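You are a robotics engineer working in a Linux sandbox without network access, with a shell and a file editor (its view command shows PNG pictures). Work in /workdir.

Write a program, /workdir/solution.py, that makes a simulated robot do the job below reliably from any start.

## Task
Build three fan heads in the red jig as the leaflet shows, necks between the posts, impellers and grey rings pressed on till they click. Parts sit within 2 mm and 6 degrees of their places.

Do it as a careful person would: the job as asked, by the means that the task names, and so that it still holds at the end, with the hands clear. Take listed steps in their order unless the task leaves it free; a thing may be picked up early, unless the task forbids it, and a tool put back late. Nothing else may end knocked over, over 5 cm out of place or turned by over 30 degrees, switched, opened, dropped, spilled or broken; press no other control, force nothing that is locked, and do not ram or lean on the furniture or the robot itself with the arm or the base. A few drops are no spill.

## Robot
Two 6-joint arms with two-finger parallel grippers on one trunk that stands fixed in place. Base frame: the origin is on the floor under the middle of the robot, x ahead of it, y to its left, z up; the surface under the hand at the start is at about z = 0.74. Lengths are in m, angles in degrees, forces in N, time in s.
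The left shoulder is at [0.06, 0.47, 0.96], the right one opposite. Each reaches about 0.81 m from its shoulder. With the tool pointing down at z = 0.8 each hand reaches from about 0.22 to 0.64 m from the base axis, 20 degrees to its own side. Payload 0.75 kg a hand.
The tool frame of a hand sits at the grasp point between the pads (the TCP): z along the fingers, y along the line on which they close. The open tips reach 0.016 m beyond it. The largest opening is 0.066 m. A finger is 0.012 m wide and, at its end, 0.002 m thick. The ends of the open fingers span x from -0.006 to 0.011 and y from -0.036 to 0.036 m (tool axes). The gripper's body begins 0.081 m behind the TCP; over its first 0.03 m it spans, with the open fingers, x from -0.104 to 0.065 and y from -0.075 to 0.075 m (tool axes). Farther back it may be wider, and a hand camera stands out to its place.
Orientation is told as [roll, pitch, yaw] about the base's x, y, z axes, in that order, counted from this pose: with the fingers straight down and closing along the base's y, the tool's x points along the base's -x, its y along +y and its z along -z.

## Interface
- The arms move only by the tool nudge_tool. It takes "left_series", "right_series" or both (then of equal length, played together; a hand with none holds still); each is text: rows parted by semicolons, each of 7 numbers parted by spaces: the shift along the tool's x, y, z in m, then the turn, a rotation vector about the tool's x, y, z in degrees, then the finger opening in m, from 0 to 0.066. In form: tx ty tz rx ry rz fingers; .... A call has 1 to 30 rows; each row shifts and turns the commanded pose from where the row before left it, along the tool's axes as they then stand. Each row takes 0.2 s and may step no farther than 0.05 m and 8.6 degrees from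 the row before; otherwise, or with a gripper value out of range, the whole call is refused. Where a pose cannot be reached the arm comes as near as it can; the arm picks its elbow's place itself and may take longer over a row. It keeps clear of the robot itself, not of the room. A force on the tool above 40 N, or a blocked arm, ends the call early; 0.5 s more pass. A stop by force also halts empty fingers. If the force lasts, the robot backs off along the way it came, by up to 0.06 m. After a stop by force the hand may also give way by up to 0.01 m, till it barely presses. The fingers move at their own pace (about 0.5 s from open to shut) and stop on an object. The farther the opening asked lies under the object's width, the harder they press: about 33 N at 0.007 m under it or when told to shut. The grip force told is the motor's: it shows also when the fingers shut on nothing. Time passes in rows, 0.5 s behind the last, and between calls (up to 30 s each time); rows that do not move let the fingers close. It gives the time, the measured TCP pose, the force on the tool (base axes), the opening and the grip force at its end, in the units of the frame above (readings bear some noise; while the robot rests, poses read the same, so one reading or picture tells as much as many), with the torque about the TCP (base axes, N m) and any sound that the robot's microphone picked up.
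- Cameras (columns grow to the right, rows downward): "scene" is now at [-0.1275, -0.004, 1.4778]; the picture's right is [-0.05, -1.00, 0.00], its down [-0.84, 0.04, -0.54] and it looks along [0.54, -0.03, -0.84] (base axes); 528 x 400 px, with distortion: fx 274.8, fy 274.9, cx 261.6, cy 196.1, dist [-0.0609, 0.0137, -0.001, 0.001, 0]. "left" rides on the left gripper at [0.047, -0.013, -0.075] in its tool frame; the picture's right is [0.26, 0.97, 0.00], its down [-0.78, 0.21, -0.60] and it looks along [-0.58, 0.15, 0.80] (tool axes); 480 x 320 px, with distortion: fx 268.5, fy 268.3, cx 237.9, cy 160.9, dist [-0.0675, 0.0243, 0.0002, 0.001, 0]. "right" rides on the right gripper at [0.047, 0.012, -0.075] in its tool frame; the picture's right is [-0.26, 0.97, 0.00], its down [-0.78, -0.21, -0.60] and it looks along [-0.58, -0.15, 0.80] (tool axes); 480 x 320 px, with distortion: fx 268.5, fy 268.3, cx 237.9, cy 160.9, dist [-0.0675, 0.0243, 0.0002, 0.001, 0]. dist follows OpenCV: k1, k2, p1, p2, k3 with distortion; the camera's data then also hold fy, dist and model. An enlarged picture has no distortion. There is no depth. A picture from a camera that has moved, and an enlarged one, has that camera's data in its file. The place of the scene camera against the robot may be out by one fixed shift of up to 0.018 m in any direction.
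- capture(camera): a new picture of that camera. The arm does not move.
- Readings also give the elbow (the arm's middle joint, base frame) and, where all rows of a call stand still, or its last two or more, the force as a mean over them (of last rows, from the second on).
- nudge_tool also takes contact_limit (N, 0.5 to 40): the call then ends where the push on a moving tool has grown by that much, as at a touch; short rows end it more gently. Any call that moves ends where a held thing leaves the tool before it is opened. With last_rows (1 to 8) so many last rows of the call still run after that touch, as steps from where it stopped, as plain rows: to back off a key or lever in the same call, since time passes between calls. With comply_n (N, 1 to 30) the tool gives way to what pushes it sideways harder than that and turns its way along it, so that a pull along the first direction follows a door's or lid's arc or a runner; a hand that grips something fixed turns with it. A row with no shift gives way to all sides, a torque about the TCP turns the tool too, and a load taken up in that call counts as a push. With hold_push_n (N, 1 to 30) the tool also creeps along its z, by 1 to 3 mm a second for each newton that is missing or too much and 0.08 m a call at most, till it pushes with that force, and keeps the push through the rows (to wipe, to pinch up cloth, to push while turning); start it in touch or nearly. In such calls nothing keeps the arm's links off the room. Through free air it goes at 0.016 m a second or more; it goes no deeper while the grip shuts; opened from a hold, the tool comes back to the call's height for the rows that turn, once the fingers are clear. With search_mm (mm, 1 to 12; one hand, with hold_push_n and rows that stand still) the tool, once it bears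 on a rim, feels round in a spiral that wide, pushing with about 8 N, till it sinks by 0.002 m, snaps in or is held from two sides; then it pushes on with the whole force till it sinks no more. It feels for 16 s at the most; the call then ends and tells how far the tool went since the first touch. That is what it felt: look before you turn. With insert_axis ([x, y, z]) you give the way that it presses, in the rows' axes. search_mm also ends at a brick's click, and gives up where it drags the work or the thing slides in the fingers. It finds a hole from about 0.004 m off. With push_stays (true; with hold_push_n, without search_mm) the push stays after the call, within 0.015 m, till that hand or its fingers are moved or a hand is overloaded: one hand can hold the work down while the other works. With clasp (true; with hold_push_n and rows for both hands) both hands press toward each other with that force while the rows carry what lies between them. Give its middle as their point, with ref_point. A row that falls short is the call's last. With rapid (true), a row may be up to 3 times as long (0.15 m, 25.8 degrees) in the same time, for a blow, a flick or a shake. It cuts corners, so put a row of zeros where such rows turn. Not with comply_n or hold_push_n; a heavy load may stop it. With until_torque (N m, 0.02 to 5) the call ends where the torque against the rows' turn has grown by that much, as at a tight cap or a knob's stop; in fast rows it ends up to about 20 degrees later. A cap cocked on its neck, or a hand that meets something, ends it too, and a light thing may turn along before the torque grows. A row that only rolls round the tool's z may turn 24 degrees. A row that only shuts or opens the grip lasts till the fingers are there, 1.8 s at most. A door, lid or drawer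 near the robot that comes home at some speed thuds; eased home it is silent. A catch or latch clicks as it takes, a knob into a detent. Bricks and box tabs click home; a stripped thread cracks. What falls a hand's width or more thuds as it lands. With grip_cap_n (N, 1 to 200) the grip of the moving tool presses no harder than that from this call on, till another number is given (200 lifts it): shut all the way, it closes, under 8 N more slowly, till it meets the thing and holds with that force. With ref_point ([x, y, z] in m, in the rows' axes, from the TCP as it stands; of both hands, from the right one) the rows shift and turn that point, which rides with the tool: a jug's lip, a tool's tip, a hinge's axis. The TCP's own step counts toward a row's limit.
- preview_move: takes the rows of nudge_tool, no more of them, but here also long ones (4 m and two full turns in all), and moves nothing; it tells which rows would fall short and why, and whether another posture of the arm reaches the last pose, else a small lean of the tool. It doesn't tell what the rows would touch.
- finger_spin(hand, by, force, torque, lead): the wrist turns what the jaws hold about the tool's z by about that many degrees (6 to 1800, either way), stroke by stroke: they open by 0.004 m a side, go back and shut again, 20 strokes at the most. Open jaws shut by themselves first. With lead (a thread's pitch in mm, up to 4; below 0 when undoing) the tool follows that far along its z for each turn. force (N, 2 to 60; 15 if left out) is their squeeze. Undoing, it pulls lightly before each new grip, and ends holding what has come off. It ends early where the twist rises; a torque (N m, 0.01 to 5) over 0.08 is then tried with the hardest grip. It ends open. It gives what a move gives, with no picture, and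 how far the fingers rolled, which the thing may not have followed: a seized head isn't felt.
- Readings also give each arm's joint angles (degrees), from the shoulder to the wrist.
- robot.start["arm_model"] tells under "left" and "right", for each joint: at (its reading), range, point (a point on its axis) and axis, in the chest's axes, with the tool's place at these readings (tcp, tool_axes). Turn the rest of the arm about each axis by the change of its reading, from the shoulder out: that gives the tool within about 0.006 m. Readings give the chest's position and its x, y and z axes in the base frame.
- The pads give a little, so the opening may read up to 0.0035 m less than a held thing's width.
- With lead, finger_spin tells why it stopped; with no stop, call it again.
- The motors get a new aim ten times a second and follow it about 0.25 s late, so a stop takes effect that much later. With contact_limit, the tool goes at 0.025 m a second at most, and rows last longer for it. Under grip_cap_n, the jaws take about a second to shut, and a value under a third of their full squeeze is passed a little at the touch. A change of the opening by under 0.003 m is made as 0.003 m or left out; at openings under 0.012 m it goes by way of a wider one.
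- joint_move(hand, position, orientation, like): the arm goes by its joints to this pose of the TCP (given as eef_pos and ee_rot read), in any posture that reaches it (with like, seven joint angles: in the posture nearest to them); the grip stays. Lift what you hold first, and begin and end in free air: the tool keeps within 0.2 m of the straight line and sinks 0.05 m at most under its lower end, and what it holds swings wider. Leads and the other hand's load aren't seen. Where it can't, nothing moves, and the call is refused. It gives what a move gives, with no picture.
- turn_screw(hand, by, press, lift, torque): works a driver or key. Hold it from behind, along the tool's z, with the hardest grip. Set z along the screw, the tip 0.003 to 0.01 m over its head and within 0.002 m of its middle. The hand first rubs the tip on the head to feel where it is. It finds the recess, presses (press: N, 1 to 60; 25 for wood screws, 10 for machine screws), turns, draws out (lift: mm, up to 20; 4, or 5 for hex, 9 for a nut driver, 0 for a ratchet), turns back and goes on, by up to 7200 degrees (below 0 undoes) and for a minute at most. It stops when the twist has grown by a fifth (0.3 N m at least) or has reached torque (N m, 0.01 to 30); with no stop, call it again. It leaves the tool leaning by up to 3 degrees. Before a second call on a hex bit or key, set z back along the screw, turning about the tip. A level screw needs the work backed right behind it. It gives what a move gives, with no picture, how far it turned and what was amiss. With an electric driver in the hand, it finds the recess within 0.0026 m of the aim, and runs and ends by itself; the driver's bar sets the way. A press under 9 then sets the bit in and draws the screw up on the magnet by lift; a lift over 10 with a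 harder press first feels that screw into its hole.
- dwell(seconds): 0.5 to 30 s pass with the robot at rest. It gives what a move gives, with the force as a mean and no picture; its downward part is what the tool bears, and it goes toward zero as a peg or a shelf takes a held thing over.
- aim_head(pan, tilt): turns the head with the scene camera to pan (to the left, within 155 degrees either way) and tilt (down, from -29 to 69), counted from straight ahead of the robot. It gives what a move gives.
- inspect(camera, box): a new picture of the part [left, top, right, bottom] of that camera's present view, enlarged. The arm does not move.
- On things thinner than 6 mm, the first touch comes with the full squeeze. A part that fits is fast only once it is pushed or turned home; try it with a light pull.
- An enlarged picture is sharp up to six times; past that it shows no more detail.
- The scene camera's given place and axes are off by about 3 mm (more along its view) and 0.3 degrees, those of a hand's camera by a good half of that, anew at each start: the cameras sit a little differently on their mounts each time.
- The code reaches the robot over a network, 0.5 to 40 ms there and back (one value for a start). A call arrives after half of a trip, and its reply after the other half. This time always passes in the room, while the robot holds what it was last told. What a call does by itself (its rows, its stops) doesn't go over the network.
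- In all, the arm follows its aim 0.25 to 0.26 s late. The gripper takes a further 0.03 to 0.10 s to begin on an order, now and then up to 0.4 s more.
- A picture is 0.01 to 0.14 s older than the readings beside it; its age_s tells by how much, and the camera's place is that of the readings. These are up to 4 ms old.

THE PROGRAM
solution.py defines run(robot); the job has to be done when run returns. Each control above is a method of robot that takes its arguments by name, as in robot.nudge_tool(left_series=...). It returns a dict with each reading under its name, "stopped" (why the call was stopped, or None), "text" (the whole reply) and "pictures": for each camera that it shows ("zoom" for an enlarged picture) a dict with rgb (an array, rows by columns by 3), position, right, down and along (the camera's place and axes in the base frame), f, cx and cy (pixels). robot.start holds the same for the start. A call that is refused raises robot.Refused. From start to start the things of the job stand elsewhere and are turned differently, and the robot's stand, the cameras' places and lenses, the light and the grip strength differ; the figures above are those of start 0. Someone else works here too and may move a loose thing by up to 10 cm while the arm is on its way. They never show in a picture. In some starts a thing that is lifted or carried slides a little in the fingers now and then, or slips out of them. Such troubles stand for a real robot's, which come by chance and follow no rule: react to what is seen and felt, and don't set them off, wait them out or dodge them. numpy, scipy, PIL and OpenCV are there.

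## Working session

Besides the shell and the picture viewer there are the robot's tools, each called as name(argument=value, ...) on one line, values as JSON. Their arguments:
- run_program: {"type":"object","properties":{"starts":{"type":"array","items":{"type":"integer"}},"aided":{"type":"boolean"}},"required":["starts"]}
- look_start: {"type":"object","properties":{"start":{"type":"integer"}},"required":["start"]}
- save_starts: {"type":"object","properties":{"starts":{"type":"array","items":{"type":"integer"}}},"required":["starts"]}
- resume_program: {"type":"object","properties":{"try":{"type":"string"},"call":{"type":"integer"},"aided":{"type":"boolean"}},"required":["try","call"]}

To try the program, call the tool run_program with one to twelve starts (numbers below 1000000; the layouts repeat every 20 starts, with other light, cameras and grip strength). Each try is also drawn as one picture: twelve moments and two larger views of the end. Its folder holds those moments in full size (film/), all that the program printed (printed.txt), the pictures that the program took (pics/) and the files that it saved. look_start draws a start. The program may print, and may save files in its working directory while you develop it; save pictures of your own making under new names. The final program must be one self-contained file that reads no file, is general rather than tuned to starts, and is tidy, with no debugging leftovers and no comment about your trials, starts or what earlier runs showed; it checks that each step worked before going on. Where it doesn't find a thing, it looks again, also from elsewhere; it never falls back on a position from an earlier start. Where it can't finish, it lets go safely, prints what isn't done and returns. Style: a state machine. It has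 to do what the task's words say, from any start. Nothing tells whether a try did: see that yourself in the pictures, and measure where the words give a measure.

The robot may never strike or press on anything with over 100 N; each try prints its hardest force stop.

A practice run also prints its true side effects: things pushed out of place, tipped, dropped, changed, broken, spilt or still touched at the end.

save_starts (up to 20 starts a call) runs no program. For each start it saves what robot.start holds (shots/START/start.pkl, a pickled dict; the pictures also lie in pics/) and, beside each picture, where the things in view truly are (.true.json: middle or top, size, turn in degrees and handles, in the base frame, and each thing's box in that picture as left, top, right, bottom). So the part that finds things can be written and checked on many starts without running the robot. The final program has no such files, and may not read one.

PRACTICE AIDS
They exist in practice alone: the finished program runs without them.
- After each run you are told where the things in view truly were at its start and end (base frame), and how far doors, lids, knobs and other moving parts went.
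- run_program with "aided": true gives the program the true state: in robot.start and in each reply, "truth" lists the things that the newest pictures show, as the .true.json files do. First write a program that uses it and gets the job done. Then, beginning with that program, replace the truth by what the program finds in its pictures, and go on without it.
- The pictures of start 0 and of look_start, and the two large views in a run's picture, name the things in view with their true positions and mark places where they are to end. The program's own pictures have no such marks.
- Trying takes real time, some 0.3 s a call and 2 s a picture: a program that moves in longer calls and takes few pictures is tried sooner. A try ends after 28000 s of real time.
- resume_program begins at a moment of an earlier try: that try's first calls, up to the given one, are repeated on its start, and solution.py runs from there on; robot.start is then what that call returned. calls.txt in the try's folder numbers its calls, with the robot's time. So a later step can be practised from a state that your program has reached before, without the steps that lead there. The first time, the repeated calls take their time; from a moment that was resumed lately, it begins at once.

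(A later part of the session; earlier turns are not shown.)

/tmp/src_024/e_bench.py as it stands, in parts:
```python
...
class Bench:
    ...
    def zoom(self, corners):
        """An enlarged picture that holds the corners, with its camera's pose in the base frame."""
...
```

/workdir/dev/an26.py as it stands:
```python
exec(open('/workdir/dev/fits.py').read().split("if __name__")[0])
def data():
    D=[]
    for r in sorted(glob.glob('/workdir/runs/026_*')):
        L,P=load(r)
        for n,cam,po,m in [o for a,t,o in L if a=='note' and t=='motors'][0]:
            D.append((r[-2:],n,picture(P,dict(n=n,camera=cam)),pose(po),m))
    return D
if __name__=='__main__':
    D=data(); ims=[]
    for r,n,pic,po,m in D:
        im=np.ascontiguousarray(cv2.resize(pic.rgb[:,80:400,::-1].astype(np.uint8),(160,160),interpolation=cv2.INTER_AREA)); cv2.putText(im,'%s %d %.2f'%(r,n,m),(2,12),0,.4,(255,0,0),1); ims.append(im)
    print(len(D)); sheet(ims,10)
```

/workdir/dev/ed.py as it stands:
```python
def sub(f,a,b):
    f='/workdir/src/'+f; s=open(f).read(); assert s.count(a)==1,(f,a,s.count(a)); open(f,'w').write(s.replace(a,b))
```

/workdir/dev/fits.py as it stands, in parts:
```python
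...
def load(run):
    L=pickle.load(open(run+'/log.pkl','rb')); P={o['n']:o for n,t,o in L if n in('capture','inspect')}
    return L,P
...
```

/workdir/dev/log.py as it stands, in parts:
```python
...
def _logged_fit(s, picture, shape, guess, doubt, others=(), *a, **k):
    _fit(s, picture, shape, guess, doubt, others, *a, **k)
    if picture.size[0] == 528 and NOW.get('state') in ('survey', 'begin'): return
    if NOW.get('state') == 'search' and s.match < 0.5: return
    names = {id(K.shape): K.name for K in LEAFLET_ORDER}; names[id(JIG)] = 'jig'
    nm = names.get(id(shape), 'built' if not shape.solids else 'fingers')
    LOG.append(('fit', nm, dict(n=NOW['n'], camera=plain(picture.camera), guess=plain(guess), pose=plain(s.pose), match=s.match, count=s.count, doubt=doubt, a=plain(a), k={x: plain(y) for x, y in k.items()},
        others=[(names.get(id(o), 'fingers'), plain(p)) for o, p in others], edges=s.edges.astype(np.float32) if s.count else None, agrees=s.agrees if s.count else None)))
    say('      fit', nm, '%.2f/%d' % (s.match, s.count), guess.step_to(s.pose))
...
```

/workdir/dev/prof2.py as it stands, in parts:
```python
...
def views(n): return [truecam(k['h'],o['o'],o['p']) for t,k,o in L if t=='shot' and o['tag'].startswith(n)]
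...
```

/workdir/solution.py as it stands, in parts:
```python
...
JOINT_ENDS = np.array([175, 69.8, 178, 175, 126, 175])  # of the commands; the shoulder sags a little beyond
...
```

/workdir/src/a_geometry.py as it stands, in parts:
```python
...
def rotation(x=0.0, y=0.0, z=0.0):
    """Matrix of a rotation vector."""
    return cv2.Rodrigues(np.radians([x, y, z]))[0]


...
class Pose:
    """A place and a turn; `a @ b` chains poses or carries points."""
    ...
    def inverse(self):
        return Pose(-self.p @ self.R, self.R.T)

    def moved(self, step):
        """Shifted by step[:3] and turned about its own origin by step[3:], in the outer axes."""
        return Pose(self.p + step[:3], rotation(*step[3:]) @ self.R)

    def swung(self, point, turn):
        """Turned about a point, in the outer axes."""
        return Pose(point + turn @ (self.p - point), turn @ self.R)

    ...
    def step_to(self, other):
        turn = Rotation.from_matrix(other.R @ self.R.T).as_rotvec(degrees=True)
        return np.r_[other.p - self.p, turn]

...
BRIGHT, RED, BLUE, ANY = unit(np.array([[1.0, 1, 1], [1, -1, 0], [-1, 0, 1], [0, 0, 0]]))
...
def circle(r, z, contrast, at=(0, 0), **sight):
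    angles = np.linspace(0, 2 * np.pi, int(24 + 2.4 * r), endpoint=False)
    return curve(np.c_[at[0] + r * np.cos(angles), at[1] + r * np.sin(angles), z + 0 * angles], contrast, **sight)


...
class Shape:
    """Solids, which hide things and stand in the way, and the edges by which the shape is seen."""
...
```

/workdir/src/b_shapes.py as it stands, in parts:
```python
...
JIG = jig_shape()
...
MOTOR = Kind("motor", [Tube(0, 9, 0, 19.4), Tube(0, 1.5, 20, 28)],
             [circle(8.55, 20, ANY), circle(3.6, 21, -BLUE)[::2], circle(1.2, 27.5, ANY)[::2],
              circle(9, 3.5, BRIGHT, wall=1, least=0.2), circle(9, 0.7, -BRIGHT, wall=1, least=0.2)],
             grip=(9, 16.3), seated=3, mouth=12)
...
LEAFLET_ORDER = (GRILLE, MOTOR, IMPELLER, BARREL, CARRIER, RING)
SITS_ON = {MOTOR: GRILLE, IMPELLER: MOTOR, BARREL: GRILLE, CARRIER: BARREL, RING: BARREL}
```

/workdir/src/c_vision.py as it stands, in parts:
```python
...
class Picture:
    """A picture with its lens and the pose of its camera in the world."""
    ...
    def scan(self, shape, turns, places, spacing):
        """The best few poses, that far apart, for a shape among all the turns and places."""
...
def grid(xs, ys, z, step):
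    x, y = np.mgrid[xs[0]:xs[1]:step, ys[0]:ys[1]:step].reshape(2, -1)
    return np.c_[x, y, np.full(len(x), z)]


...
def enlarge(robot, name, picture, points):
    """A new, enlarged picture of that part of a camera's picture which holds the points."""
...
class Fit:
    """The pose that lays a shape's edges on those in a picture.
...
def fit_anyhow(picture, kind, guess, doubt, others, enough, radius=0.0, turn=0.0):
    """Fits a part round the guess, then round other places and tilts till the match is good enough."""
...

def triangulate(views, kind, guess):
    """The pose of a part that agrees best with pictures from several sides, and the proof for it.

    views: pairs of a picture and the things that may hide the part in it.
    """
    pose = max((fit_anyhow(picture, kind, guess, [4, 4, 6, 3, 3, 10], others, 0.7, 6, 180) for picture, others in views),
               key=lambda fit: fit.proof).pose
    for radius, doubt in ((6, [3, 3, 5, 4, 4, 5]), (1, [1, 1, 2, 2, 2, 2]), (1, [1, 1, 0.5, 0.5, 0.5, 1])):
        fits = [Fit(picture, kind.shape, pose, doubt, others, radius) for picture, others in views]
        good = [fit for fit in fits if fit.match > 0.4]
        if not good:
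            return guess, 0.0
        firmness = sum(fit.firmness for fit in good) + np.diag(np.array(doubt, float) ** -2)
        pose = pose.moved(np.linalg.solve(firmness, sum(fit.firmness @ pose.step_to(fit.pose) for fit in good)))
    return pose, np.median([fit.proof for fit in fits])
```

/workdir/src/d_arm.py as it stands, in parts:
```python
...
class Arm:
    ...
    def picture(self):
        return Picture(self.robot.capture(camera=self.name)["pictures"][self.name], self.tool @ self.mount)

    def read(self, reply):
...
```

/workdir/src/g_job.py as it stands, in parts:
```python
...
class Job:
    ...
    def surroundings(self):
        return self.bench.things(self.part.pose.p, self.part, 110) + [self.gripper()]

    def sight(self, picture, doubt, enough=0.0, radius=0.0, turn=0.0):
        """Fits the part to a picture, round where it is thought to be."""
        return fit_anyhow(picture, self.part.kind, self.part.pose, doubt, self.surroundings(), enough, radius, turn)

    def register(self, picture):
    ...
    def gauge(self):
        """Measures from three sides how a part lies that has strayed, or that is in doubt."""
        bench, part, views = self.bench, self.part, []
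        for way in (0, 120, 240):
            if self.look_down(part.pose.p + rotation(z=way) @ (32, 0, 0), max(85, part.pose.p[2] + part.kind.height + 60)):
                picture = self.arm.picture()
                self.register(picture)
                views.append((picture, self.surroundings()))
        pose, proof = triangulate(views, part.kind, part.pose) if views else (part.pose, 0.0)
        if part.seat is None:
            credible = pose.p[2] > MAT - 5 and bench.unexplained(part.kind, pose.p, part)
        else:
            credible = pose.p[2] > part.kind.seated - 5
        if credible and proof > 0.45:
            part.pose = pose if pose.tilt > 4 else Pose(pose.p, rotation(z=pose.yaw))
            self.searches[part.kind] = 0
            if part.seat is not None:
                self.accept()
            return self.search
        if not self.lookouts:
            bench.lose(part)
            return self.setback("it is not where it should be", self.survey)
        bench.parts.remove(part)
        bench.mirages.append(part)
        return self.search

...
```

View /tmp/a.png

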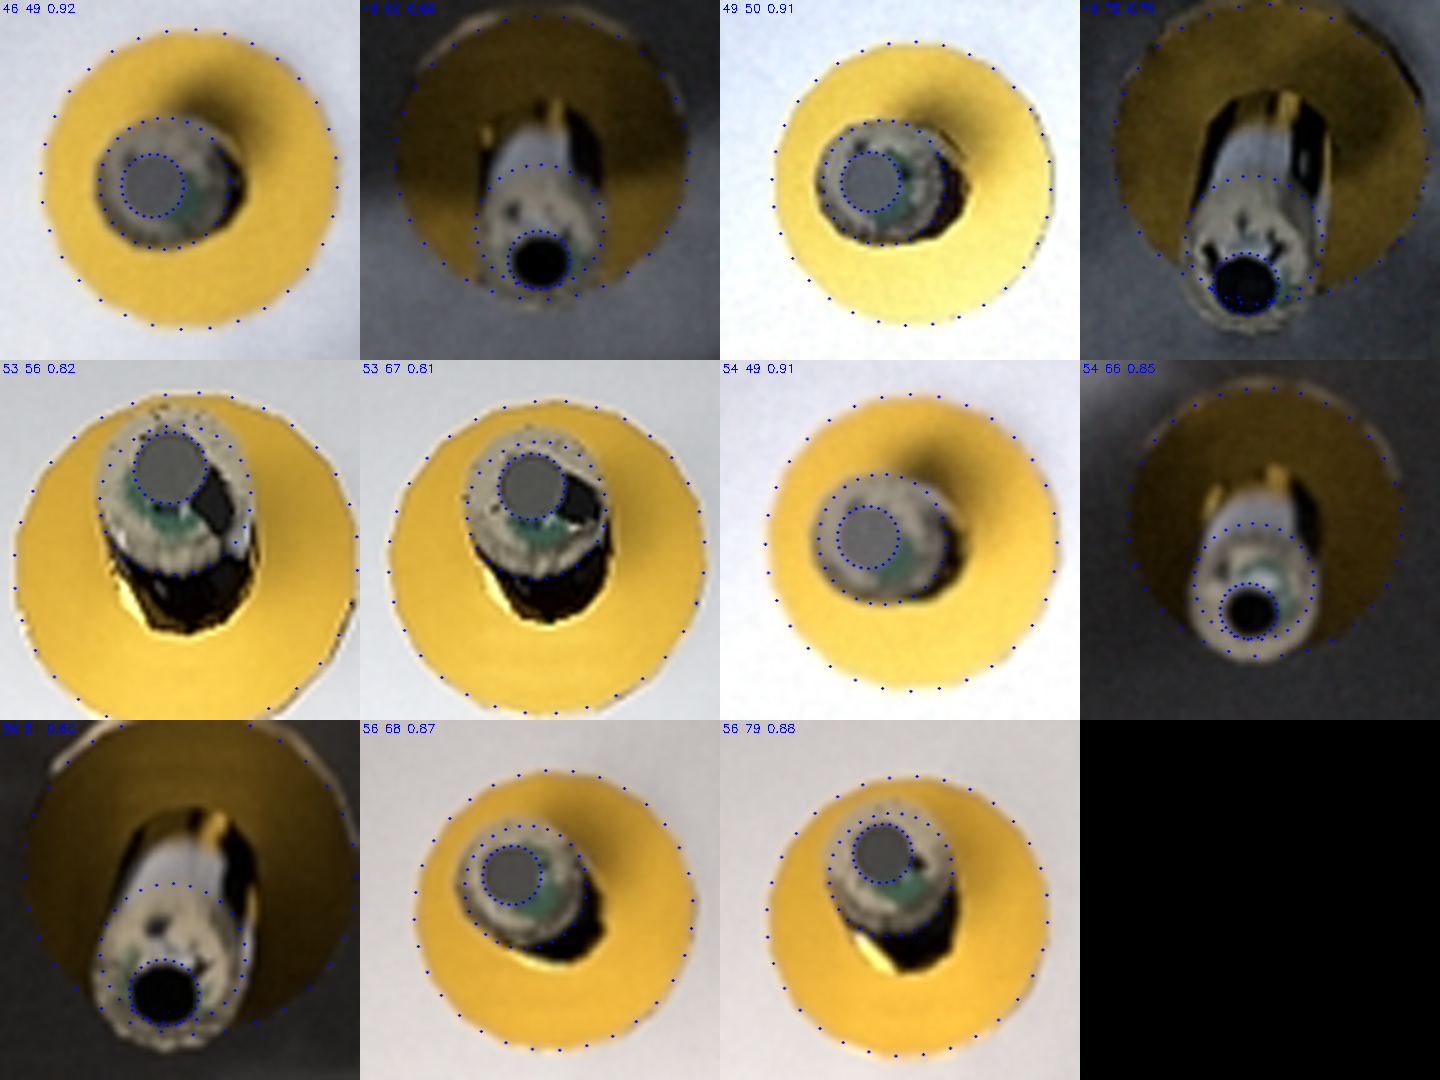

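```bash
cd /workdir && export OMP_NUM_THREADS=1 && cat > dev/an27.py <<'EOF'
exec(open('/workdir/dev/an26.py').read().split("if __name__=='__main__':\n    D=")[0])
import time
D=[d for d in data() if d[4]>.5]
Z=pickle.load(open('runs/025_start56/zoom.pkl','rb')); L,P=load('runs/024_start56'); o=[o for n,t,o in L if n=='fit' and o['n']==211][0]
for z in Z[1::3]: D.append(('sl',0,Picture(z,pose(o['camera'])),pose(o['pose']),1))
SHAFT_BASE = Pose((0, 0, 21.2))
MOTOR_TOP = Shape([], [circle(8.4, -1.2, ANY)[::2], circle(3.6, 0, -BLUE)[::2], circle(1.5, 0, ANY, wall=1, least=0), circle(1.5, 7, ANY, wall=-1, least=0), circle(.7, 7.8, ANY)[::2]])
def fit_shaft(picture, guess, others=()):
    pose = Fit(picture, MOTOR_TOP, guess @ SHAFT_BASE, [1.5,1.5,1,0.1,0.1,0.1], others, 2).pose
    turns = [pose.R @ rotation(*turn) for turn in grid((-26, 27), (-26, 27), 0, 2)]
    pose = (picture.scan(MOTOR_TOP, turns, pose.p[None], 1) or [pose])[0]
    fit = Fit(picture, MOTOR_TOP, pose, [1,1,1,2,2,0.1], others, slack=.3)
    fit.pose = fit.pose @ SHAFT_BASE.inverse()
    return fit
rng=np.random.default_rng(0); t=time.time()
for r,n,pic,po,m in D:
    o=[]
    for k in range(3):
        g=po.swung(po@(0,0,16.3),rotation(*rng.normal(size=2)*9*(k>0)))
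        f=fit_shaft(pic,g); o+=[np.delete(po.step_to(f.pose),[0,1,5]).round(1),'%.2f'%f.match]
    print(r,n,*o)
print((time.time()-t)/len(D)/3)
EOF
python3 dev/an27.py
```

```text
46 49 [-0.6  0.6 -0.2] 0.96 [-0.6  0.6 -0.2] 0.96 [-0.5  0.7 -0.2] 0.96
46 52 [-1.1  0.5 -0.5] 0.96 [-4.7 -2.3 -3.6] 0.74 [-1.1  0.5 -0.5] 0.96
46 63 [ 0.   0.6 -0. ] 0.97 [ 0.1  0.7 -0.1] 0.96 [ 0.1  0.7 -0.1] 0.96
46 66 [-1.2  0.4  0.2] 0.91 [-1.3  0.4  0.2] 0.88 [-1.2  0.4  0.2] 0.91
46 74 [-1.4  0.5 -0.2] 0.95 [-1.3  0.6 -0.2] 0.96 [-1.3  0.6 -0.2] 0.95
46 77 [-2.8  0.4 -0.1] 0.90 [-2.8  0.4 -0.2] 0.90 [-2.7  0.5 -0.1] 0.90
49 50 [ 1.2  0.2 -0.1] 0.92 [ 1.2  0.3 -0.1] 0.92 [ 1.1  0.2 -0.1] 0.92
49 61 [ 1.   0.1 -0.1] 0.97 [ 1.   0.1 -0.1] 0.97 [ 1.3 -3.7 -4.9] 0.69
49 72 [ 1.5  0.3 -0.1] 0.94 [ 1.5  0.3 -0.1] 0.94 [ 1.5  0.3 -0.1] 0.94
49 75 [ 0.4 -0.1 -0.3] 0.82 [-0.6  1.4  3.8] 0.77 [ -4.2 -11.9  -7.9] 0.51
53 50 [ 1.1  0.1 -0.1] 1.00 [ 1.4 -0.2  0.2] 0.94 [ 1.1  0.1 -0.1] 1.00
53 53 [ 0.8  0.  -0.2] 0.94 [ -0.7   5.4 -19.3] 0.42 [ 0.8  0.  -0.2] 0.94
53 56 [ 0.8 -0.1  0.3] 0.85 [ 0.8 -0.1  0.3] 0.85 [ 0.9 -0.1  0.3] 0.85
53 61 [ 1.1 -0.  -0.2] 1.00 [ 1.1 -0.  -0.2] 1.00 [ 1.1  0.  -0.2] 1.00
53 64 [0.7 0.2 0.2] 0.86 [0.7 0.2 0.2] 0.86 [0.7 0.2 0.2] 0.86
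53 67 [ 1.3 -0.1 -0.3] 0.88 [ 1.3 -0.1 -0.2] 0.88 [ 1.4 -0.1 -0.3] 0.88
53 72 [ 1.1 -0.  -0.1] 1.00 [ 1.  -0.1 -0.1] 1.00 [ 1.1 -0.  -0.1] 1.00
53 75 [1.2 0.2 0. ] 0.76 [ 1.   0.2 -0.1] 0.78 [1.2 0.2 0. ] 0.77
54 49 [ 0.2  0.5 -0.1] 0.95 [ 0.3  0.5 -0.1] 0.95 [ 0.2  0.5 -0.1] 0.95
54 52 [-0.5  0.2 -0.4] 0.97 [-0.6  0.2 -0.4] 0.97 [-0.6  0.2 -0.4] 0.97
54 63 [-0.3  0.6 -0.1] 0.91 [-0.3  0.6 -0.1] 0.91 [-0.3  0.6 -0.1] 0.91
54 66 [-0.7  0.2 -0.5] 0.97 [-0.7 -4.2 -6.9] 0.56 [-2.6 -6.5  1.9] 0.59
54 77 [0.6 0.6 0. ] 0.92 [ 0.6  0.6 -0. ] 0.92 [0.6 5.7 3.7] 0.83
54 80 [-0.1  0.1  0.3] 0.90 [-0.1  0.1  0.2] 0.88 [-0.1  0.1  0.2] 0.88
56 51 [-1.1  0.1 -0.2] 0.92 [-1.1  0.1 -0.2] 0.92 [-1.1  0.1 -0.2] 0.92
56 62 [-0.8  0.4  0.2] 0.91 [-0.8  0.5  0.2] 0.91 [-0.8  0.5  0.2] 0.92
56 65 [-0.8  0.1 -0.2] 0.91 [ -0.5 -17.9 -23.2] 0.40 [-0.8  0.1 -0.2] 0.91
56 68 [-0.6  0.1 -0.1] 0.91 [-0.6  0.1 -0.1] 0.91 [-0.6  0.1 -0.1] 0.91
56 71 [-0.6 -0.  -0.2] 0.88 [-0.6 -0.  -0.2] 0.88 [-0.7  0.1 -0.3] 0.88
56 76 [-1.5  0.1  0.1] 0.92 [-1.4  0.1  0.1] 0.92 [-1.4  0.1  0. ] 0.94
56 79 [-0.4 -0.  -0.1] 0.87 [-0.3 -0.  -0.1] 0.87 [-0.3 -0.  -0.1] 0.87
56 82 [-0.2 -0.1 -0.4] 0.86 [-0.2 -0.1 -0.4] 0.86 [-0.2 -0.1 -0.4] 0.86
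sl 0 [  2.6 -11.3  -9.3] 0.90 [ 2.8 -3.7 16.1] 0.59 [  2.6 -11.3  -9.3] 0.91
sl 0 [  2.5 -11.3  -9.3] 0.91 [  2.6 -11.3  -9.3] 0.91 [  2.5 -11.5  -9.1] 0.94
sl 0 [  2.5 -11.3  -9.2] 0.97 [  2.5 -11.2  -9.3] 0.97 [ 2.4 -4.9 16.8] 0.64
sl 0 [  2.5 -11.2  -9.3] 0.91 [  2.5 -11.3  -9.1] 0.91 [  2.5 -11.2  -9.2] 0.90
sl 0 [  2.5 -11.3  -9.3] 0.91 [ 1.4 -6.9  0.6] 0.81 [  2.5 -11.1  -9.5] 0.95
sl 0 [  2.5 -11.4  -9.4] 0.90 [ 3.8 -5.2 17. ] 0.60 [  2.6 -11.3  -9.5] 0.88
0.19074859744624087
```

```bash
cd /workdir && export OMP_NUM_THREADS=1 && python3 - <<'EOF'
s=open('dev/an27.py').read().split("SHAFT_BASE = ")[0]+'''
SHAFT_BASE = Pose((0, 0, 21.2))
BOSS = Shape([], [circle(3.6, 0, -BLUE)])
SHAFT = Shape([], [circle(1.5, 0, ANY, wall=1, least=0), circle(1.5, 7, ANY, wall=-1, least=0), circle(.7, 7.8, ANY)[::2]])
MOTOR_TOP = Shape([], [circle(8.4, -1.2, ANY), BOSS.edges, SHAFT.edges])
def fit_shaft(picture, guess, others=()):
    pose = Fit(picture, BOSS, guess @ SHAFT_BASE, [3,3,ZD,0.1,0.1,0.1], others, 6).pose
    turns = [pose.R @ rotation(*turn) for turn in grid((-RG, RG+1), (-RG, RG+1), 0, 2.5)]
    pose = (picture.scan(SHAFT, turns, pose.p[None], 1) or [pose])[0]
    fit = Fit(picture, MOTOR_TOP, pose, [1,1,2,2,2,0.1], others, slack=SL)
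    fit.pose = fit.pose @ SHAFT_BASE.inverse()
    return fit
ZD,RG,SL=map(float,sys.argv[1:4])
rng=np.random.default_rng(0); t=time.time(); bad=[]; good=[]
for r,n,pic,po,m in D:
    ref=fit_shaft(pic,po).pose
    for k in range(5):
        g=ref.swung(ref@(0,0,16.3),rotation(*rng.normal(size=2)*10)).moved(np.r_[rng.normal(size=3)*(1.5,1.5,2),0,0,0])
        f=fit_shaft(pic,g); e=ref.step_to(f.pose)
        if np.hypot(*e[3:5])>1.5 or abs(e[2])>1: bad.append(f.match); print(r,n,ref.step_to(g).round(),e.round(1),'%.2f'%f.match)
        else: good.append(f.match)
print(len(bad),len(good),np.percentile(good,[0,5,50]),(time.time()-t)/len(D)/6)
'''
open('dev/an27.py','w').write(s)
EOF
python3 dev/an27.py 1 30 0.4 & python3 dev/an27.py 3 30 0.4 >/tmp/b.txt; wait; cat /tmp/b.txt
```

```text
49 75 [  3.  -8.  -1. -12. -18.   0.] [ 0.3 -0.2 -1.2 -0.9 -1.5  0.1] 0.73
56 51 [  3.   0.   1. -12. -14.   0.] [ 2.6 -1.7  2.1 -2.9 -4.1 -0.1] 0.63
56 51 [  5.  -1.   5.  -8. -24.   0.] [ 3.7 -1.   0.8 -1.9 -7.2 -0. ] 0.59
3 187 [0.75 0.84 0.93] 0.15617875990114713
46 74 [-2.  0.  0.  8.  8. -0.] [-4.5 -2.   0.7 -5.4 12.3  1.5] 0.67
49 61 [  5.  -5.   1. -19. -13.   0.] [ 1.7 -1.   3.9 -1.3 -0.9  0.3] 0.67
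53 75 [ 4.  6.  1. 20. -9. -0.] [ 1.4 -1.9  4.7 -1.2  0.7  0.2] 0.66
54 80 [  2.  -6.   2. -15.  -6.  -0.] [ 1.  -0.1  2.3  0.3 -0.7 -0.1] 0.76
56 51 [  3.   0.   1. -12. -14.   0.] [ 2.  -0.9  4.2 -0.5 -1.2  0.3] 0.72
56 51 [  5.  -1.   5.  -8. -24.   0.] [ 3.7 -1.2  0.7 -2.3 -7.3  0.2] 0.58
6 184 [0.76 0.84 0.93] 0.15572372758597658
```

```bash
cd /workdir && python3 - <<'EOF'
exec(open('/workdir/dev/ed.py').read())
sub('b_shapes.py','''SITS_ON =''','''SITS_ON =''')
s=open('src/b_shapes.py').read()
s+='''
# The motor's details, which show only in an enlarged picture, about the middle of its brass boss.
BOSS_TOP = Pose((0, 0, 21.2))
BOSS = Shape([], [circle(3.6, 0, -BLUE)])
SHAFT = Shape([], [circle(1.5, 0, ANY, wall=1, least=0), circle(1.5, 7, ANY, wall=-1, least=0), circle(0.7, 7.8, ANY)[::2]])
MOTOR_END = Shape([], [circle(8.4, -1.2, ANY), BOSS.edges, SHAFT.edges])
'''
open('src/b_shapes.py','w').write(s)
sub('c_vision.py','''def triangulate(views, kind, guess):''','''def fit_motor(picture, guess, others):
    """Fits a motor to an enlarged picture.  Its tilt shows only in where the shaft points."""
    pose = Fit(picture, BOSS, guess @ BOSS_TOP, [3, 3, 1, 0.1, 0.1, 0.1], others, 6).pose
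    turns = [pose.R @ rotation(*turn) for turn in grid((-30, 31), (-30, 31), 0, 2.5)]
    pose = (picture.scan(SHAFT, turns, pose.p[None], 1) or [pose])[0]
    fit = Fit(picture, MOTOR_END, pose, [1, 1, 2, 2, 2, 0.1], others, slack=0.4)
    fit.pose = fit.pose @ BOSS_TOP.inverse()
    return fit


def triangulate(views, kind, guess):''')
sub('c_vision.py','''    pose = max((fit_anyhow(picture, kind, guess, [4, 4, 6, 3, 3, 10], others, 0.7, 6, 180) for picture, others in views),
               key=lambda fit: fit.proof).pose
''','''    pose = guess
''')
sub('g_job.py','''        return fit_anyhow(picture, self.part.kind, self.part.pose, doubt, self.surroundings(), enough, radius, turn)
''','''        part, others = self.part, self.surroundings()
        if part.kind is not MOTOR:
            return fit_anyhow(picture, part.kind, part.pose, doubt, others, enough, radius, turn)
        pose = Fit(picture, MOTOR.shape, part.pose, doubt, others, 2 * radius).pose
        corners = pose @ BOSS_TOP @ grid((-15, 16), (-15, 16), 0, 30)
        return fit_motor(enlarge(self.robot, self.arm.name, picture, corners), pose, others)
''')
sub('g_job.py','''        bench, part, views = self.bench, self.part, []
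''','''        bench, part, views, pose, proof = self.bench, self.part, [], self.part.pose, 0.0
''')
sub('g_job.py','''                views.append((picture, self.surroundings()))
        pose, proof = triangulate(views, part.kind, part.pose) if views else (part.pose, 0.0)
''','''                views.append((picture, self.surroundings()))
                fit = self.sight(picture, [4, 4, 6, 3, 3, 10], 0.7, 6, 180)
                if fit.proof > proof:
                    pose, proof = fit.pose, fit.proof
        if part.kind is not MOTOR:
            pose, proof = triangulate(views, part.kind, pose)
''')
sub('g_job.py','''2 * radius).pose''','''radius and radius + 6).pose''')
EOF
sed -i 's/Fit(picture, MOTOR.shape, part.pose, doubt, others, radius and radius + 6).pose/Fit(picture, MOTOR.shape, part.pose, doubt, others, 1.5 * radius).pose/' src/g_job.py
python3 - <<'EOF'
s=open('/workdir/dev/log.py').read()
s=s.replace("names[id(JIG)] = 'jig'","names[id(JIG)] = 'jig'; names[id(MOTOR_END)] = 'close-up'; names[id(BOSS)] = 'boss'")
open('/workdir/dev/log.py','w').write(s)
EOF
sh dev/mk.sh dev/x5.py && python3 -c "exec(open('/workdir/solution.py').read())" && sh dev/lg.sh 024_start53 186 215 | cut -c1-150; sh dev/lg.sh 024_start53 765 790 | cut -c1-150; sh dev/lg.sh 024_start55 738 762 | grep -v " fit " | cut -c1-150
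```

```text
 186   305 ALIGN
 187   305       fit motor 0.58/48 [-0.   0.1 -0.1 -0.   0.1  0. ]
 187   305     watch True slide [-0.   0.1 -0.1 -0.   0.1  0. ] at [-1.7  4.1 23.6  0.2  0.5 -0.1] f [-7.9  4.5  3.5]
 191   308       fit motor 0.60/48 [ 0.  -0.1 -0.   0.1  0.1  0. ]
 191   308     watch True slide [ 0.  -0.1 -0.   0.1  0.1  0. ] at [ 1.1 -1.3 13.6  0.1  0.1 -1.1] f [ 2.4 -0.7 -0.8]
 192   308 LOWER [ 0.5  0.7 -3.5 -0.3 -0.4  1.3]
 193   309     push 2 f [ 2.4 -1.5  3.7]
 194   309       fit motor 0.49/49 [-0.   0.1 -0.1  0.  -0.1 -0. ]
 194   309       fit motor 0.66/50 [-0.3 -3.1 -1.7 -9.   0.5  0.1]
 194   309     watch True slide [-0.3 -3.1 -1.7 -9.   0.5  0.1] at [-2.  -2.2  2.1 -8.7  0.8 -0.7] f [ 2.4 -1.5  3.7]
 195   311     push 2 f [-9.8  5.3  7. ]
 196   311       fit motor 0.60/50 [ 0.   0.   0.   0.1  0.1 -0. ]
 196   311     watch True slide [ 0.   0.   0.   0.1  0.1 -0. ] at [-2.  -1.6 -0.1 -3.7 -1.  -8.1] f [-9.8  5.3  7. ]
 196   311 SETTLE
 197   312     push 7 f [-7.4  5.7 11. ]
 198   312     push 1 f [-8.   6.2  5.3]
 199   313     push 1 f [-7.9  5.6  4. ]
 200   314     push 1 f [-7.2  6.8  4.8]
 201   315     push 1 f [-3.2  3.1  4.9]
 202   316     push 1 f [-8.8  7.2  3.8]
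 203   317     push 1 f [-3.2  3.7  5.3]
 203   317 RELEASE
 206   320 VERIFY
 207   320       fit motor 0.34/65 [ 0.4  0.4  0.1 -0.2  0.1 -0. ]
 207   320       fit motor 1.00/66 [ 2.2  0.9 -1.5 -1.7 -3.6 -0.9]
 207   320 ### SETBACK it does not look home
 207   320    SEATED motor 0 False [ 1.9 -0.2 -1.6]
 207   320 GAUGE
 215   344       fit motor 0.79/66 [-0.5 -0.  -1.7  1.4 -1.5  1.6]
 215   344       fit motor 0.89/62 [ 0.2 -1.1 -0.  -1.1  0.7 -0.9]
 215   344       fit motor 0.83/64 [ 0.5 -0.3  0.1 -1.7 -0.2 -0.3]
 215   344       fit motor 0.80/66 [-0.7  0.9 -1.6  2.2 -2.2  0.4]
 215   344       fit motor 0.90/62 [-0.3 -0.6 -0.3 -1.4  0.8 -0.1]
 215   344       fit motor 0.81/64 [ 0.1  0.3 -0.  -1.8 -0.2  0.1]
 215   344       fit motor 0.76/66 [-0.2 -0.  -1.4  0.7 -0.9  0.1]
 215   344       fit motor 0.81/63 [ 0.1 -0.2 -1.   0.1  0.5 -0. ]
 215   344       fit motor 0.77/64 [ 0.2  0.  -0.2 -0.3  0.  -0. ]
 215   344       fit motor 0.65/66 [-0.1 -0.2 -0.1  0.  -0.1  0. ]
 215   344       fit motor 0.78/63 [ 0.1  0.1 -0.1  0.   0.  -0. ]
 215   344       fit motor 0.73/63 [ 0.1  0.  -0.  -0.  -0.  -0. ]
 215   344     triangulate 3 [ 2.9 94.5  4.7] tilt 7 proof 0.63
 215   344    POSE gauge motor [ 2.9 94.5  4.7] tilt 7 yaw 34 True 0 False
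 215   344 SEARCH
 215   344 APPROACH left motor [ 2.9 94.5  4.7] seat 0 t26 h-4/-8 c5
 765   973 LOWER [-0.4  0.7 -3.7  0.5 -0.   0.1]
 766   974     push 2 f [3.1 2.1 4.8]
 767   974       fit circuit board carrier 0.88/210 [-0.  -0.1  0.  -0.2  0.1 -0.1]
 767   974     watch True slide [-0.  -0.1  0.  -0.2  0.1 -0.1] at [-2.4 -1.3  1.3 -0.3  0.5 -0.7] f [3.1 2.1 4.8]
 767   974 SETTLE
 768   975     push 7 f [8.8 8.7 9.9]
 769   976     push 1 f [-5.1 -4.3  2.4]
 770   976     push 1 f [-1.5 -0.4  2.2]
 771   977     push 1 f [-8.1 -7.3  2.5]
 772   978     push 1 f [-9.1 -9.   2. ]
 773   979     push 1 f [-5.2 -4.9  3.2]
 774   980     push 1 f [3.6 3.3 2.4]
 774   980 RELEASE
 777   984 VERIFY
 778   984       fit circuit board carrier 0.31/286 [-0.1  0.1 -0.1 -0.1  0.  -0.1]
 778   984       fit circuit board carrier 1.00/286 [ 1.1 -2.5 -0.7 -0.1  0.5 -0.1]
 778   984 ### SETBACK it does not look home
 778   984    SEATED circuit board carrier 1 False [ 0.7 -1.9  0.3]
 778   984 GAUGE
 786  1008       fit circuit board carrier 0.92/286 [-0.3 -0.2  0.1 -0.6 -0.   0.2]
 786  1008       fit circuit board carrier 1.00/255 [ 0.1 -0.3 -0.1 -0.5 -1.1  0.5]
 786  1008       fit circuit board carrier 0.97/286 [-0.   0.  -0.2 -0.3 -0.4  0.3]
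 786  1008       fit circuit board carrier 0.92/286 [-0.3 -0.2  0.3 -0.4  0.3  0. ]
 786  1008       fit circuit board carrier 1.00/255 [ 0.1 -0.4  0.1 -0.3 -0.7  0.1]
 786  1008       fit circuit board carrier 0.97/286 [ 0.  -0.   0.  -0.  -0.   0.1]
 786  1008       fit circuit board carrier 0.91/286 [-0.2  0.  -0.2 -0.1  0.5 -0. ]
 786  1008       fit circuit board carrier 0.99/255 [ 0.1 -0.1 -0.4  0.1 -0.6  0. ]
 786  1008       fit circuit board carrier 0.98/286 [ 0.   0.2 -0.5  0.3  0.1  0. ]
 786  1008       fit circuit board carrier 0.91/286 [-0.1  0.  -0.1 -0.   0.2 -0. ]
 786  1008       fit circuit board carrier 0.99/256 [ 0.1 -0.1 -0.4  0.1 -0.2  0. ]
 786  1008       fit circuit board carrier 0.97/286 [ 0.   0.2 -0.4  0.1  0.1  0. ]
 786  1008     triangulate 3 [ 0.7 -2.1 43.7] tilt 1 proof 0.91
 786  1008    POSE gauge circuit board carrier [ 0.7 -2.1 43.7] tilt 0 yaw 23 True 1 False
 786  1008 SEARCH
 786  1008 APPROACH right circuit board carrier [ 0.7 -2.1 43.7] seat 1 t30 h28/28 c2
 790  1029       fit circuit board carrier 0.98/286 [-0.   0.2 -0.   0.   0.  -2. ]
 790  1029 GRASP
 738  1017     watch True slide [-0.  -0.   0.  -0.7 -0.   0. ] at [-0.1  0.1  7.5 -0.8  0.1  0.7] f [-3.5 -3.8  2. ]
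 738  1017 LOWER [ 0.1 -0.1 -4.5  0.8 -0.1 -0.7]
 739  1018     push 2 f [0.6 0.7 6.2]
 740  1018     watch True slide [ 0.1 -0.   0.  -0.4 -0.5  0.1] at [ 0.2  0.3  4.  -0.6 -0.2 -0.1] f [0.6 0.7 6.2]
 741  1019     push 2 f [-4.4 -2.8  8. ]
 742  1019     watch True slide [ 0.  -0.   0.  -0.2 -0.1  0.1] at [ 0.5  0.2  4.1 -0.5 -0.4 -0.3] f [-4.4 -2.8  8. ]
 743  1020     push 4 f [ 0.8  0.2 10. ]
 744  1020     watch True slide [-0.  -0.   0.  -0.2 -0.   0.1] at [ 1.3  0.6  4.1 -0.4 -0.4 -0.4] f [ 0.8  0.2 10. ]
 745  1021     push 6 f [-4.5 -3.2 10.9]
 746  1021     watch True slide [0. 0. 0. 0. 0. 0.] at [ 1.2 -0.1  3.9 -0.4 -0.3 -0.5] f [-4.5 -3.2 10.9]
 747  1022     push 8 f [ 2.7  0.5 14.3]
 748  1022     watch True slide [-0.  -0.   0.  -0.1  0.1  0. ] at [ 1.4 -0.3  3.9 -0.3 -0.1 -0.7] f [ 2.7  0.5 14.3]
 749  1023 ### SETBACK it sticks
 749  1023 ALIGN
 750  1023     watch True slide [ 0.   0.   0.1  0.7 -0.1  0. ] at [ 1.4 -0.3 10.5  0.2  0.  -0.6] f [ 1.9  3.6 -5.4]
 753  1025     watch True slide [-0.  -0.1  0.1 -0.5  0.   0. ] at [ 0.2  0.6  9.2 -0.6  0.   0.1] f [-1.3 -1.9  2.7]
 753  1025 LOWER [-0.2 -0.6 -6.2  0.6 -0.  -0.1]
 754  1026     push 2 f [1.5 1.3 5.7]
 755  1026     watch True slide [ 0.   0.  -0.  -0.2 -0.3  0.1] at [-0.9 -0.7  1.7 -0.6  0.3 -0.5] f [1.5 1.3 5.7]
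 755  1026 PRESS
 756  1027     push 9 f [-0.2 -0.1 11.8]
 757  1028     push 12 f [ 0.7 -0.1 16. ]
 758  1028     watch True slide [-0.  -0.  -0.  -0.  -0.   0.1] at [-0.7 -0.8  1.1 -0.3  0.2 -0.9] f [ 0.7 -0.1 16. ]
 759  1029     push 15 f [-2.7 -2.5 17.9]
 760  1030   !! nudge_tool None ['heard: snap']
 760  1030     push 18 f [-3.2 -2.4 19.6]
 761  1031     push 1 f [-2.3 -1.6  5.2]
 761  1031 RELEASE
```

run_program(starts=[56,58,71,74])

```text
start 56: the program ran to its end; ended at 1239 s after 929 calls; force stops 0; side effects: none; picture: runs/027_start56/film.png
truly, at the start (base frame, m): rear grille middle [0.57, 0.172, 0.752], turned -57.0 degrees; small motor middle [0.467, -0.349, 0.758], turned 39.0 degrees; head barrel middle [0.488, 0.14, 0.762], turned -73.0 degrees; circuit board carrier middle [0.621, -0.334, 0.752], turned 173.0 degrees; rear grille middle [0.536, 0.26, 0.752], turned -34.0 degrees; small motor middle [0.474, -0.438, 0.758], turned 48.0 degrees; head barrel middle [0.453, 0.222, 0.762], turned -68.0 degrees; circuit board carrier middle [0.629, -0.423, 0.752], turned -8.0 degrees; rear grille middle [0.5, 0.34, 0.752], turned 134.0 degrees; small motor middle [0.483, -0.53, 0.758], turned -59.0 degrees; head barrel middle [0.417, 0.302, 0.762], turned -62.0 degrees; circuit board carrier middle [0.635, -0.512, 0.752], turned -62.0 degrees; black impeller middle [0.535, -0.345, 0.752], turned 100.0 degrees; grey front ring middle [0.648, 0.211, 0.75], turned -97.0 degrees; black impeller middle [0.548, -0.433, 0.752], turned 169.0 degrees; grey front ring middle [0.613, 0.29, 0.75], turned -72.0 degrees
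truly, at the end (base frame, m): head barrel middle [0.582, 0.035, 0.78], turned -90.0 degrees; circuit board carrier middle [0.593, 0.035, 0.801], turned -116.0 degrees; head barrel middle [0.582, -0.06, 0.78], turned -89.0 degrees; circuit board carrier middle [0.593, -0.06, 0.801], turned 23.0 degrees; rear grille middle [0.592, -0.155, 0.758], turned 111.0 degrees; small motor middle [0.592, -0.155, 0.767], turned -29.0 degrees; head barrel middle [0.582, -0.155, 0.78], turned -89.0 degrees; circuit board carrier middle [0.593, -0.155, 0.801], turned -35.0 degrees; grey front ring middle [0.593, 0.035, 0.804], turned -105.0 degrees; grey front ring middle [0.593, -0.059, 0.804], turned -136.0 degrees; grey front ring middle [0.593, -0.155, 0.804], turned 146.0 degrees; motor tray middle [0.554, -0.431, 0.745], turned -84.0 degrees; cable box middle [0.448, 0.722, 0.75], turned -82.0 degrees; housing tray middle [0.527, 0.254, 0.745], turned -67.0 degrees; spare cell box middle [0.539, 0.718, 0.752], turned -96.0 degrees
motor, head 1: [212] it has slid in the fingers
motor, head 3: [337] it does not look home
barrel, head 2: [561] it sticks
barrel, head 2: [581] it sticks
barrel, head 2: [582] it has slid in the fingers
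All three fan heads are built.
real 1200 cpu 128 calls 929

start 58: the program ran to its end; ended at 1038 s after 796 calls; force stops 0; side effects: none; picture: runs/027_start58/film.png
truly, at the start (base frame, m): rear grille middle [0.539, 0.24, 0.752], turned -88.0 degrees; small motor middle [0.527, -0.252, 0.758], turned 28.0 degrees; head barrel middle [0.452, 0.255, 0.762], turned -105.0 degrees; circuit board carrier middle [0.682, -0.267, 0.752], turned 162.0 degrees; rear grille middle [0.555, 0.333, 0.752], turned -66.0 degrees; small motor middle [0.518, -0.341, 0.758], turned 38.0 degrees; head barrel middle [0.465, 0.343, 0.762], turned -100.0 degrees; circuit board carrier middle [0.673, -0.356, 0.752], turned -19.0 degrees; rear grille middle [0.566, 0.42, 0.752], turned 103.0 degrees; small motor middle [0.509, -0.433, 0.758], turned -70.0 degrees; head barrel middle [0.476, 0.431, 0.762], turned -94.0 degrees; circuit board carrier middle [0.662, -0.443, 0.752], turned -72.0 degrees; black impeller middle [0.595, -0.261, 0.752], turned 89.0 degrees; grey front ring middle [0.626, 0.232, 0.75], turned -128.0 degrees; black impeller middle [0.591, -0.35, 0.752], turned 158.0 degrees; grey front ring middle [0.637, 0.318, 0.75], turned -104.0 degrees
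truly, at the end (base frame, m): head barrel middle [0.533, 0.085, 0.78], turned -90.0 degrees; circuit board carrier middle [0.544, 0.085, 0.801], turned -118.0 degrees; head barrel middle [0.533, -0.01, 0.78], turned -91.0 degrees; circuit board carrier middle [0.544, -0.01, 0.801], turned 11.0 degrees; head barrel middle [0.532, -0.104, 0.78], turned -89.0 degrees; circuit board carrier middle [0.543, -0.104, 0.801], turned -35.0 degrees; grey front ring middle [0.544, 0.085, 0.804], turned -151.0 degrees; grey front ring middle [0.544, -0.01, 0.804], turned -133.0 degrees; grey front ring middle [0.543, -0.104, 0.804], turned 71.0 degrees; housing tray middle [0.545, 0.332, 0.745], turned -98.0 degrees; cable box middle [0.398, 0.772, 0.75], turned -82.0 degrees; motor tray middle [0.598, -0.349, 0.745], turned -95.0 degrees
rear grille, head 3: [102] it is not where it was
barrel, head 1: [407] it is not where it was
barrel, head 3: [498] it is not where it was
All three fan heads are built.
real 1090 cpu 166 calls 796

start 71: the program ran to its end; ended at 914 s after 738 calls; force stops 0; side effects: none; picture: runs/027_start71/film.png
truly, at the start (base frame, m): rear grille middle [0.515, 0.207, 0.752], turned -55.0 degrees; small motor middle [0.486, -0.3, 0.758], turned 19.0 degrees; head barrel middle [0.434, 0.172, 0.762], turned -72.0 degrees; circuit board carrier middle [0.636, -0.339, 0.752], turned 153.0 degrees; rear grille middle [0.478, 0.294, 0.752], turned -33.0 degrees; small motor middle [0.462, -0.386, 0.758], turned 28.0 degrees; head barrel middle [0.397, 0.254, 0.762], turned -67.0 degrees; circuit board carrier middle [0.612, -0.426, 0.752], turned -29.0 degrees; rear grille middle [0.44, 0.373, 0.752], turned 136.0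 degrees; small motor middle [0.439, -0.475, 0.758], turned -79.0 degrees; head barrel middle [0.358, 0.333, 0.762], turned -61.0 degrees; circuit board carrier middle [0.587, -0.51, 0.752], turned -82.0 degrees; black impeller middle [0.551, -0.319, 0.752], turned 80.0 degrees; grey front ring middle [0.592, 0.248, 0.75], turned -95.0 degrees; black impeller middle [0.532, -0.406, 0.752], turned 148.0 degrees; grey front ring middle [0.555, 0.326, 0.75], turned -71.0 degrees
truly, at the end (base frame, m): head barrel middle [0.482, 0.035, 0.78], turned -91.0 degrees; circuit board carrier middle [0.493, 0.034, 0.801], turned -179.0 degrees; head barrel middle [0.482, -0.059, 0.78], turned -88.0 degrees; circuit board carrier middle [0.493, -0.059, 0.801], turned 8.0 degrees; rear grille middle [0.493, -0.154, 0.758], turned 149.0 degrees; small motor middle [0.494, -0.154, 0.767], turned -42.0 degrees; head barrel middle [0.482, -0.155, 0.78], turned -89.0 degrees; circuit board carrier middle [0.494, -0.155, 0.801], turned -42.0 degrees; grey front ring middle [0.493, 0.035, 0.804], turned -110.0 degrees; grey front ring middle [0.493, -0.059, 0.804], turned -107.0 degrees; grey front ring middle [0.493, -0.155, 0.804], turned 123.0 degrees; motor tray middle [0.539, -0.407, 0.745], turned -104.0 degrees; housing tray middle [0.47, 0.287, 0.745], turned -65.0 degrees; cable box middle [0.348, 0.722, 0.75], turned -82.0 degrees; spare cell box middle [0.439, 0.718, 0.752], turned -96.0 degrees; wrist strap box middle [0.53, 0.719, 0.749], turned -88.0 degrees
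motor, head 1: [195] the arm does not settle
All three fan heads are built.
real 961 cpu 101 calls 738

start 74: the program ran to its end; ended at 1153 s after 996 calls; force stops 0; side effects: none; picture: runs/027_start74/film.png
truly, at the start (base frame, m): rear grille middle [0.471, 0.204, 0.752], turned -82.0 degrees; small motor middle [0.424, -0.348, 0.758], turned 50.0 degrees; head barrel middle [0.383, 0.211, 0.762], turned -99.0 degrees; circuit board carrier middle [0.573, -0.303, 0.752], turned -176.0 degrees; rear grille middle [0.478, 0.298, 0.752], turned -60.0 degrees; small motor middle [0.449, -0.434, 0.758], turned 60.0 degrees; head barrel middle [0.387, 0.3, 0.762], turned -94.0 degrees; circuit board carrier middle [0.598, -0.389, 0.752], turned 3.0 degrees; rear grille middle [0.481, 0.386, 0.752], turned 108.0 degrees; small motor middle [0.475, -0.522, 0.758], turned -48.0 degrees; head barrel middle [0.389, 0.388, 0.762], turned -88.0 degrees; circuit board carrier middle [0.621, -0.474, 0.752], turned -50.0 degrees; black impeller middle [0.49, -0.331, 0.752], turned 111.0 degrees; grey front ring middle [0.558, 0.205, 0.75], turned -123.0 degrees; black impeller middle [0.52, -0.414, 0.752], turned 180.0 degrees; grey front ring middle [0.561, 0.292, 0.75], turned -98.0 degrees
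truly, at the end (base frame, m): head barrel middle [0.482, 0.035, 0.78], turned -90.0 degrees; circuit board carrier middle [0.493, 0.035, 0.801], turned -153.0 degrees; head barrel middle [0.482, -0.06, 0.78], turned -90.0 degrees; circuit board carrier middle [0.493, -0.06, 0.801], turned 31.0 degrees; head barrel middle [0.482, -0.154, 0.78], turned -90.0 degrees; circuit board carrier middle [0.493, -0.155, 0.801], turned -14.0 degrees; grey front ring middle [0.493, 0.035, 0.804], turned -151.0 degrees; grey front ring middle [0.493, -0.06, 0.804], turned -132.0 degrees; grey front ring middle [0.493, -0.154, 0.804], turned 90.0 degrees; motor tray middle [0.526, -0.411, 0.745], turned -73.0 degrees; housing tray middle [0.468, 0.296, 0.745], turned -92.0 degrees; cable box middle [0.348, 0.722, 0.75], turned -82.0 degrees; spare cell box middle [0.439, 0.718, 0.752], turned -96.0 degrees; wrist strap box middle [0.53, 0.719, 0.749], turned -88.0 degrees
rear grille, head 3: [141] it is not where it was
motor, head 1: [208] it is not seen in the fingers
motor, head 1: [240] it is not seen in the fingers
motor, head 1: [261] it is not seen in the fingers
motor, head 1: [284] it is not seen in the fingers
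motor, head 1: [305] it is not seen in the fingers
motor, head 1: [326] it is not seen in the fingers
motor, head 1: [347] it is not seen in the fingers
motor, head 1: [368] it is not seen in the fingers
motor, head 1: [389] it is not seen in the fingers
motor, head 3: [510] it does not look home
impeller, head 1: [534] a move was cut short: stopped in row 6 (right hand): the held thing left the tool; the commanded pose is now the measured one
barrel, head 2: [697] it has slid in the fingers
barrel, head 2: [717] it has slid in the fingers
All three fan heads are built.
real 1214 cpu 166 calls 996
```

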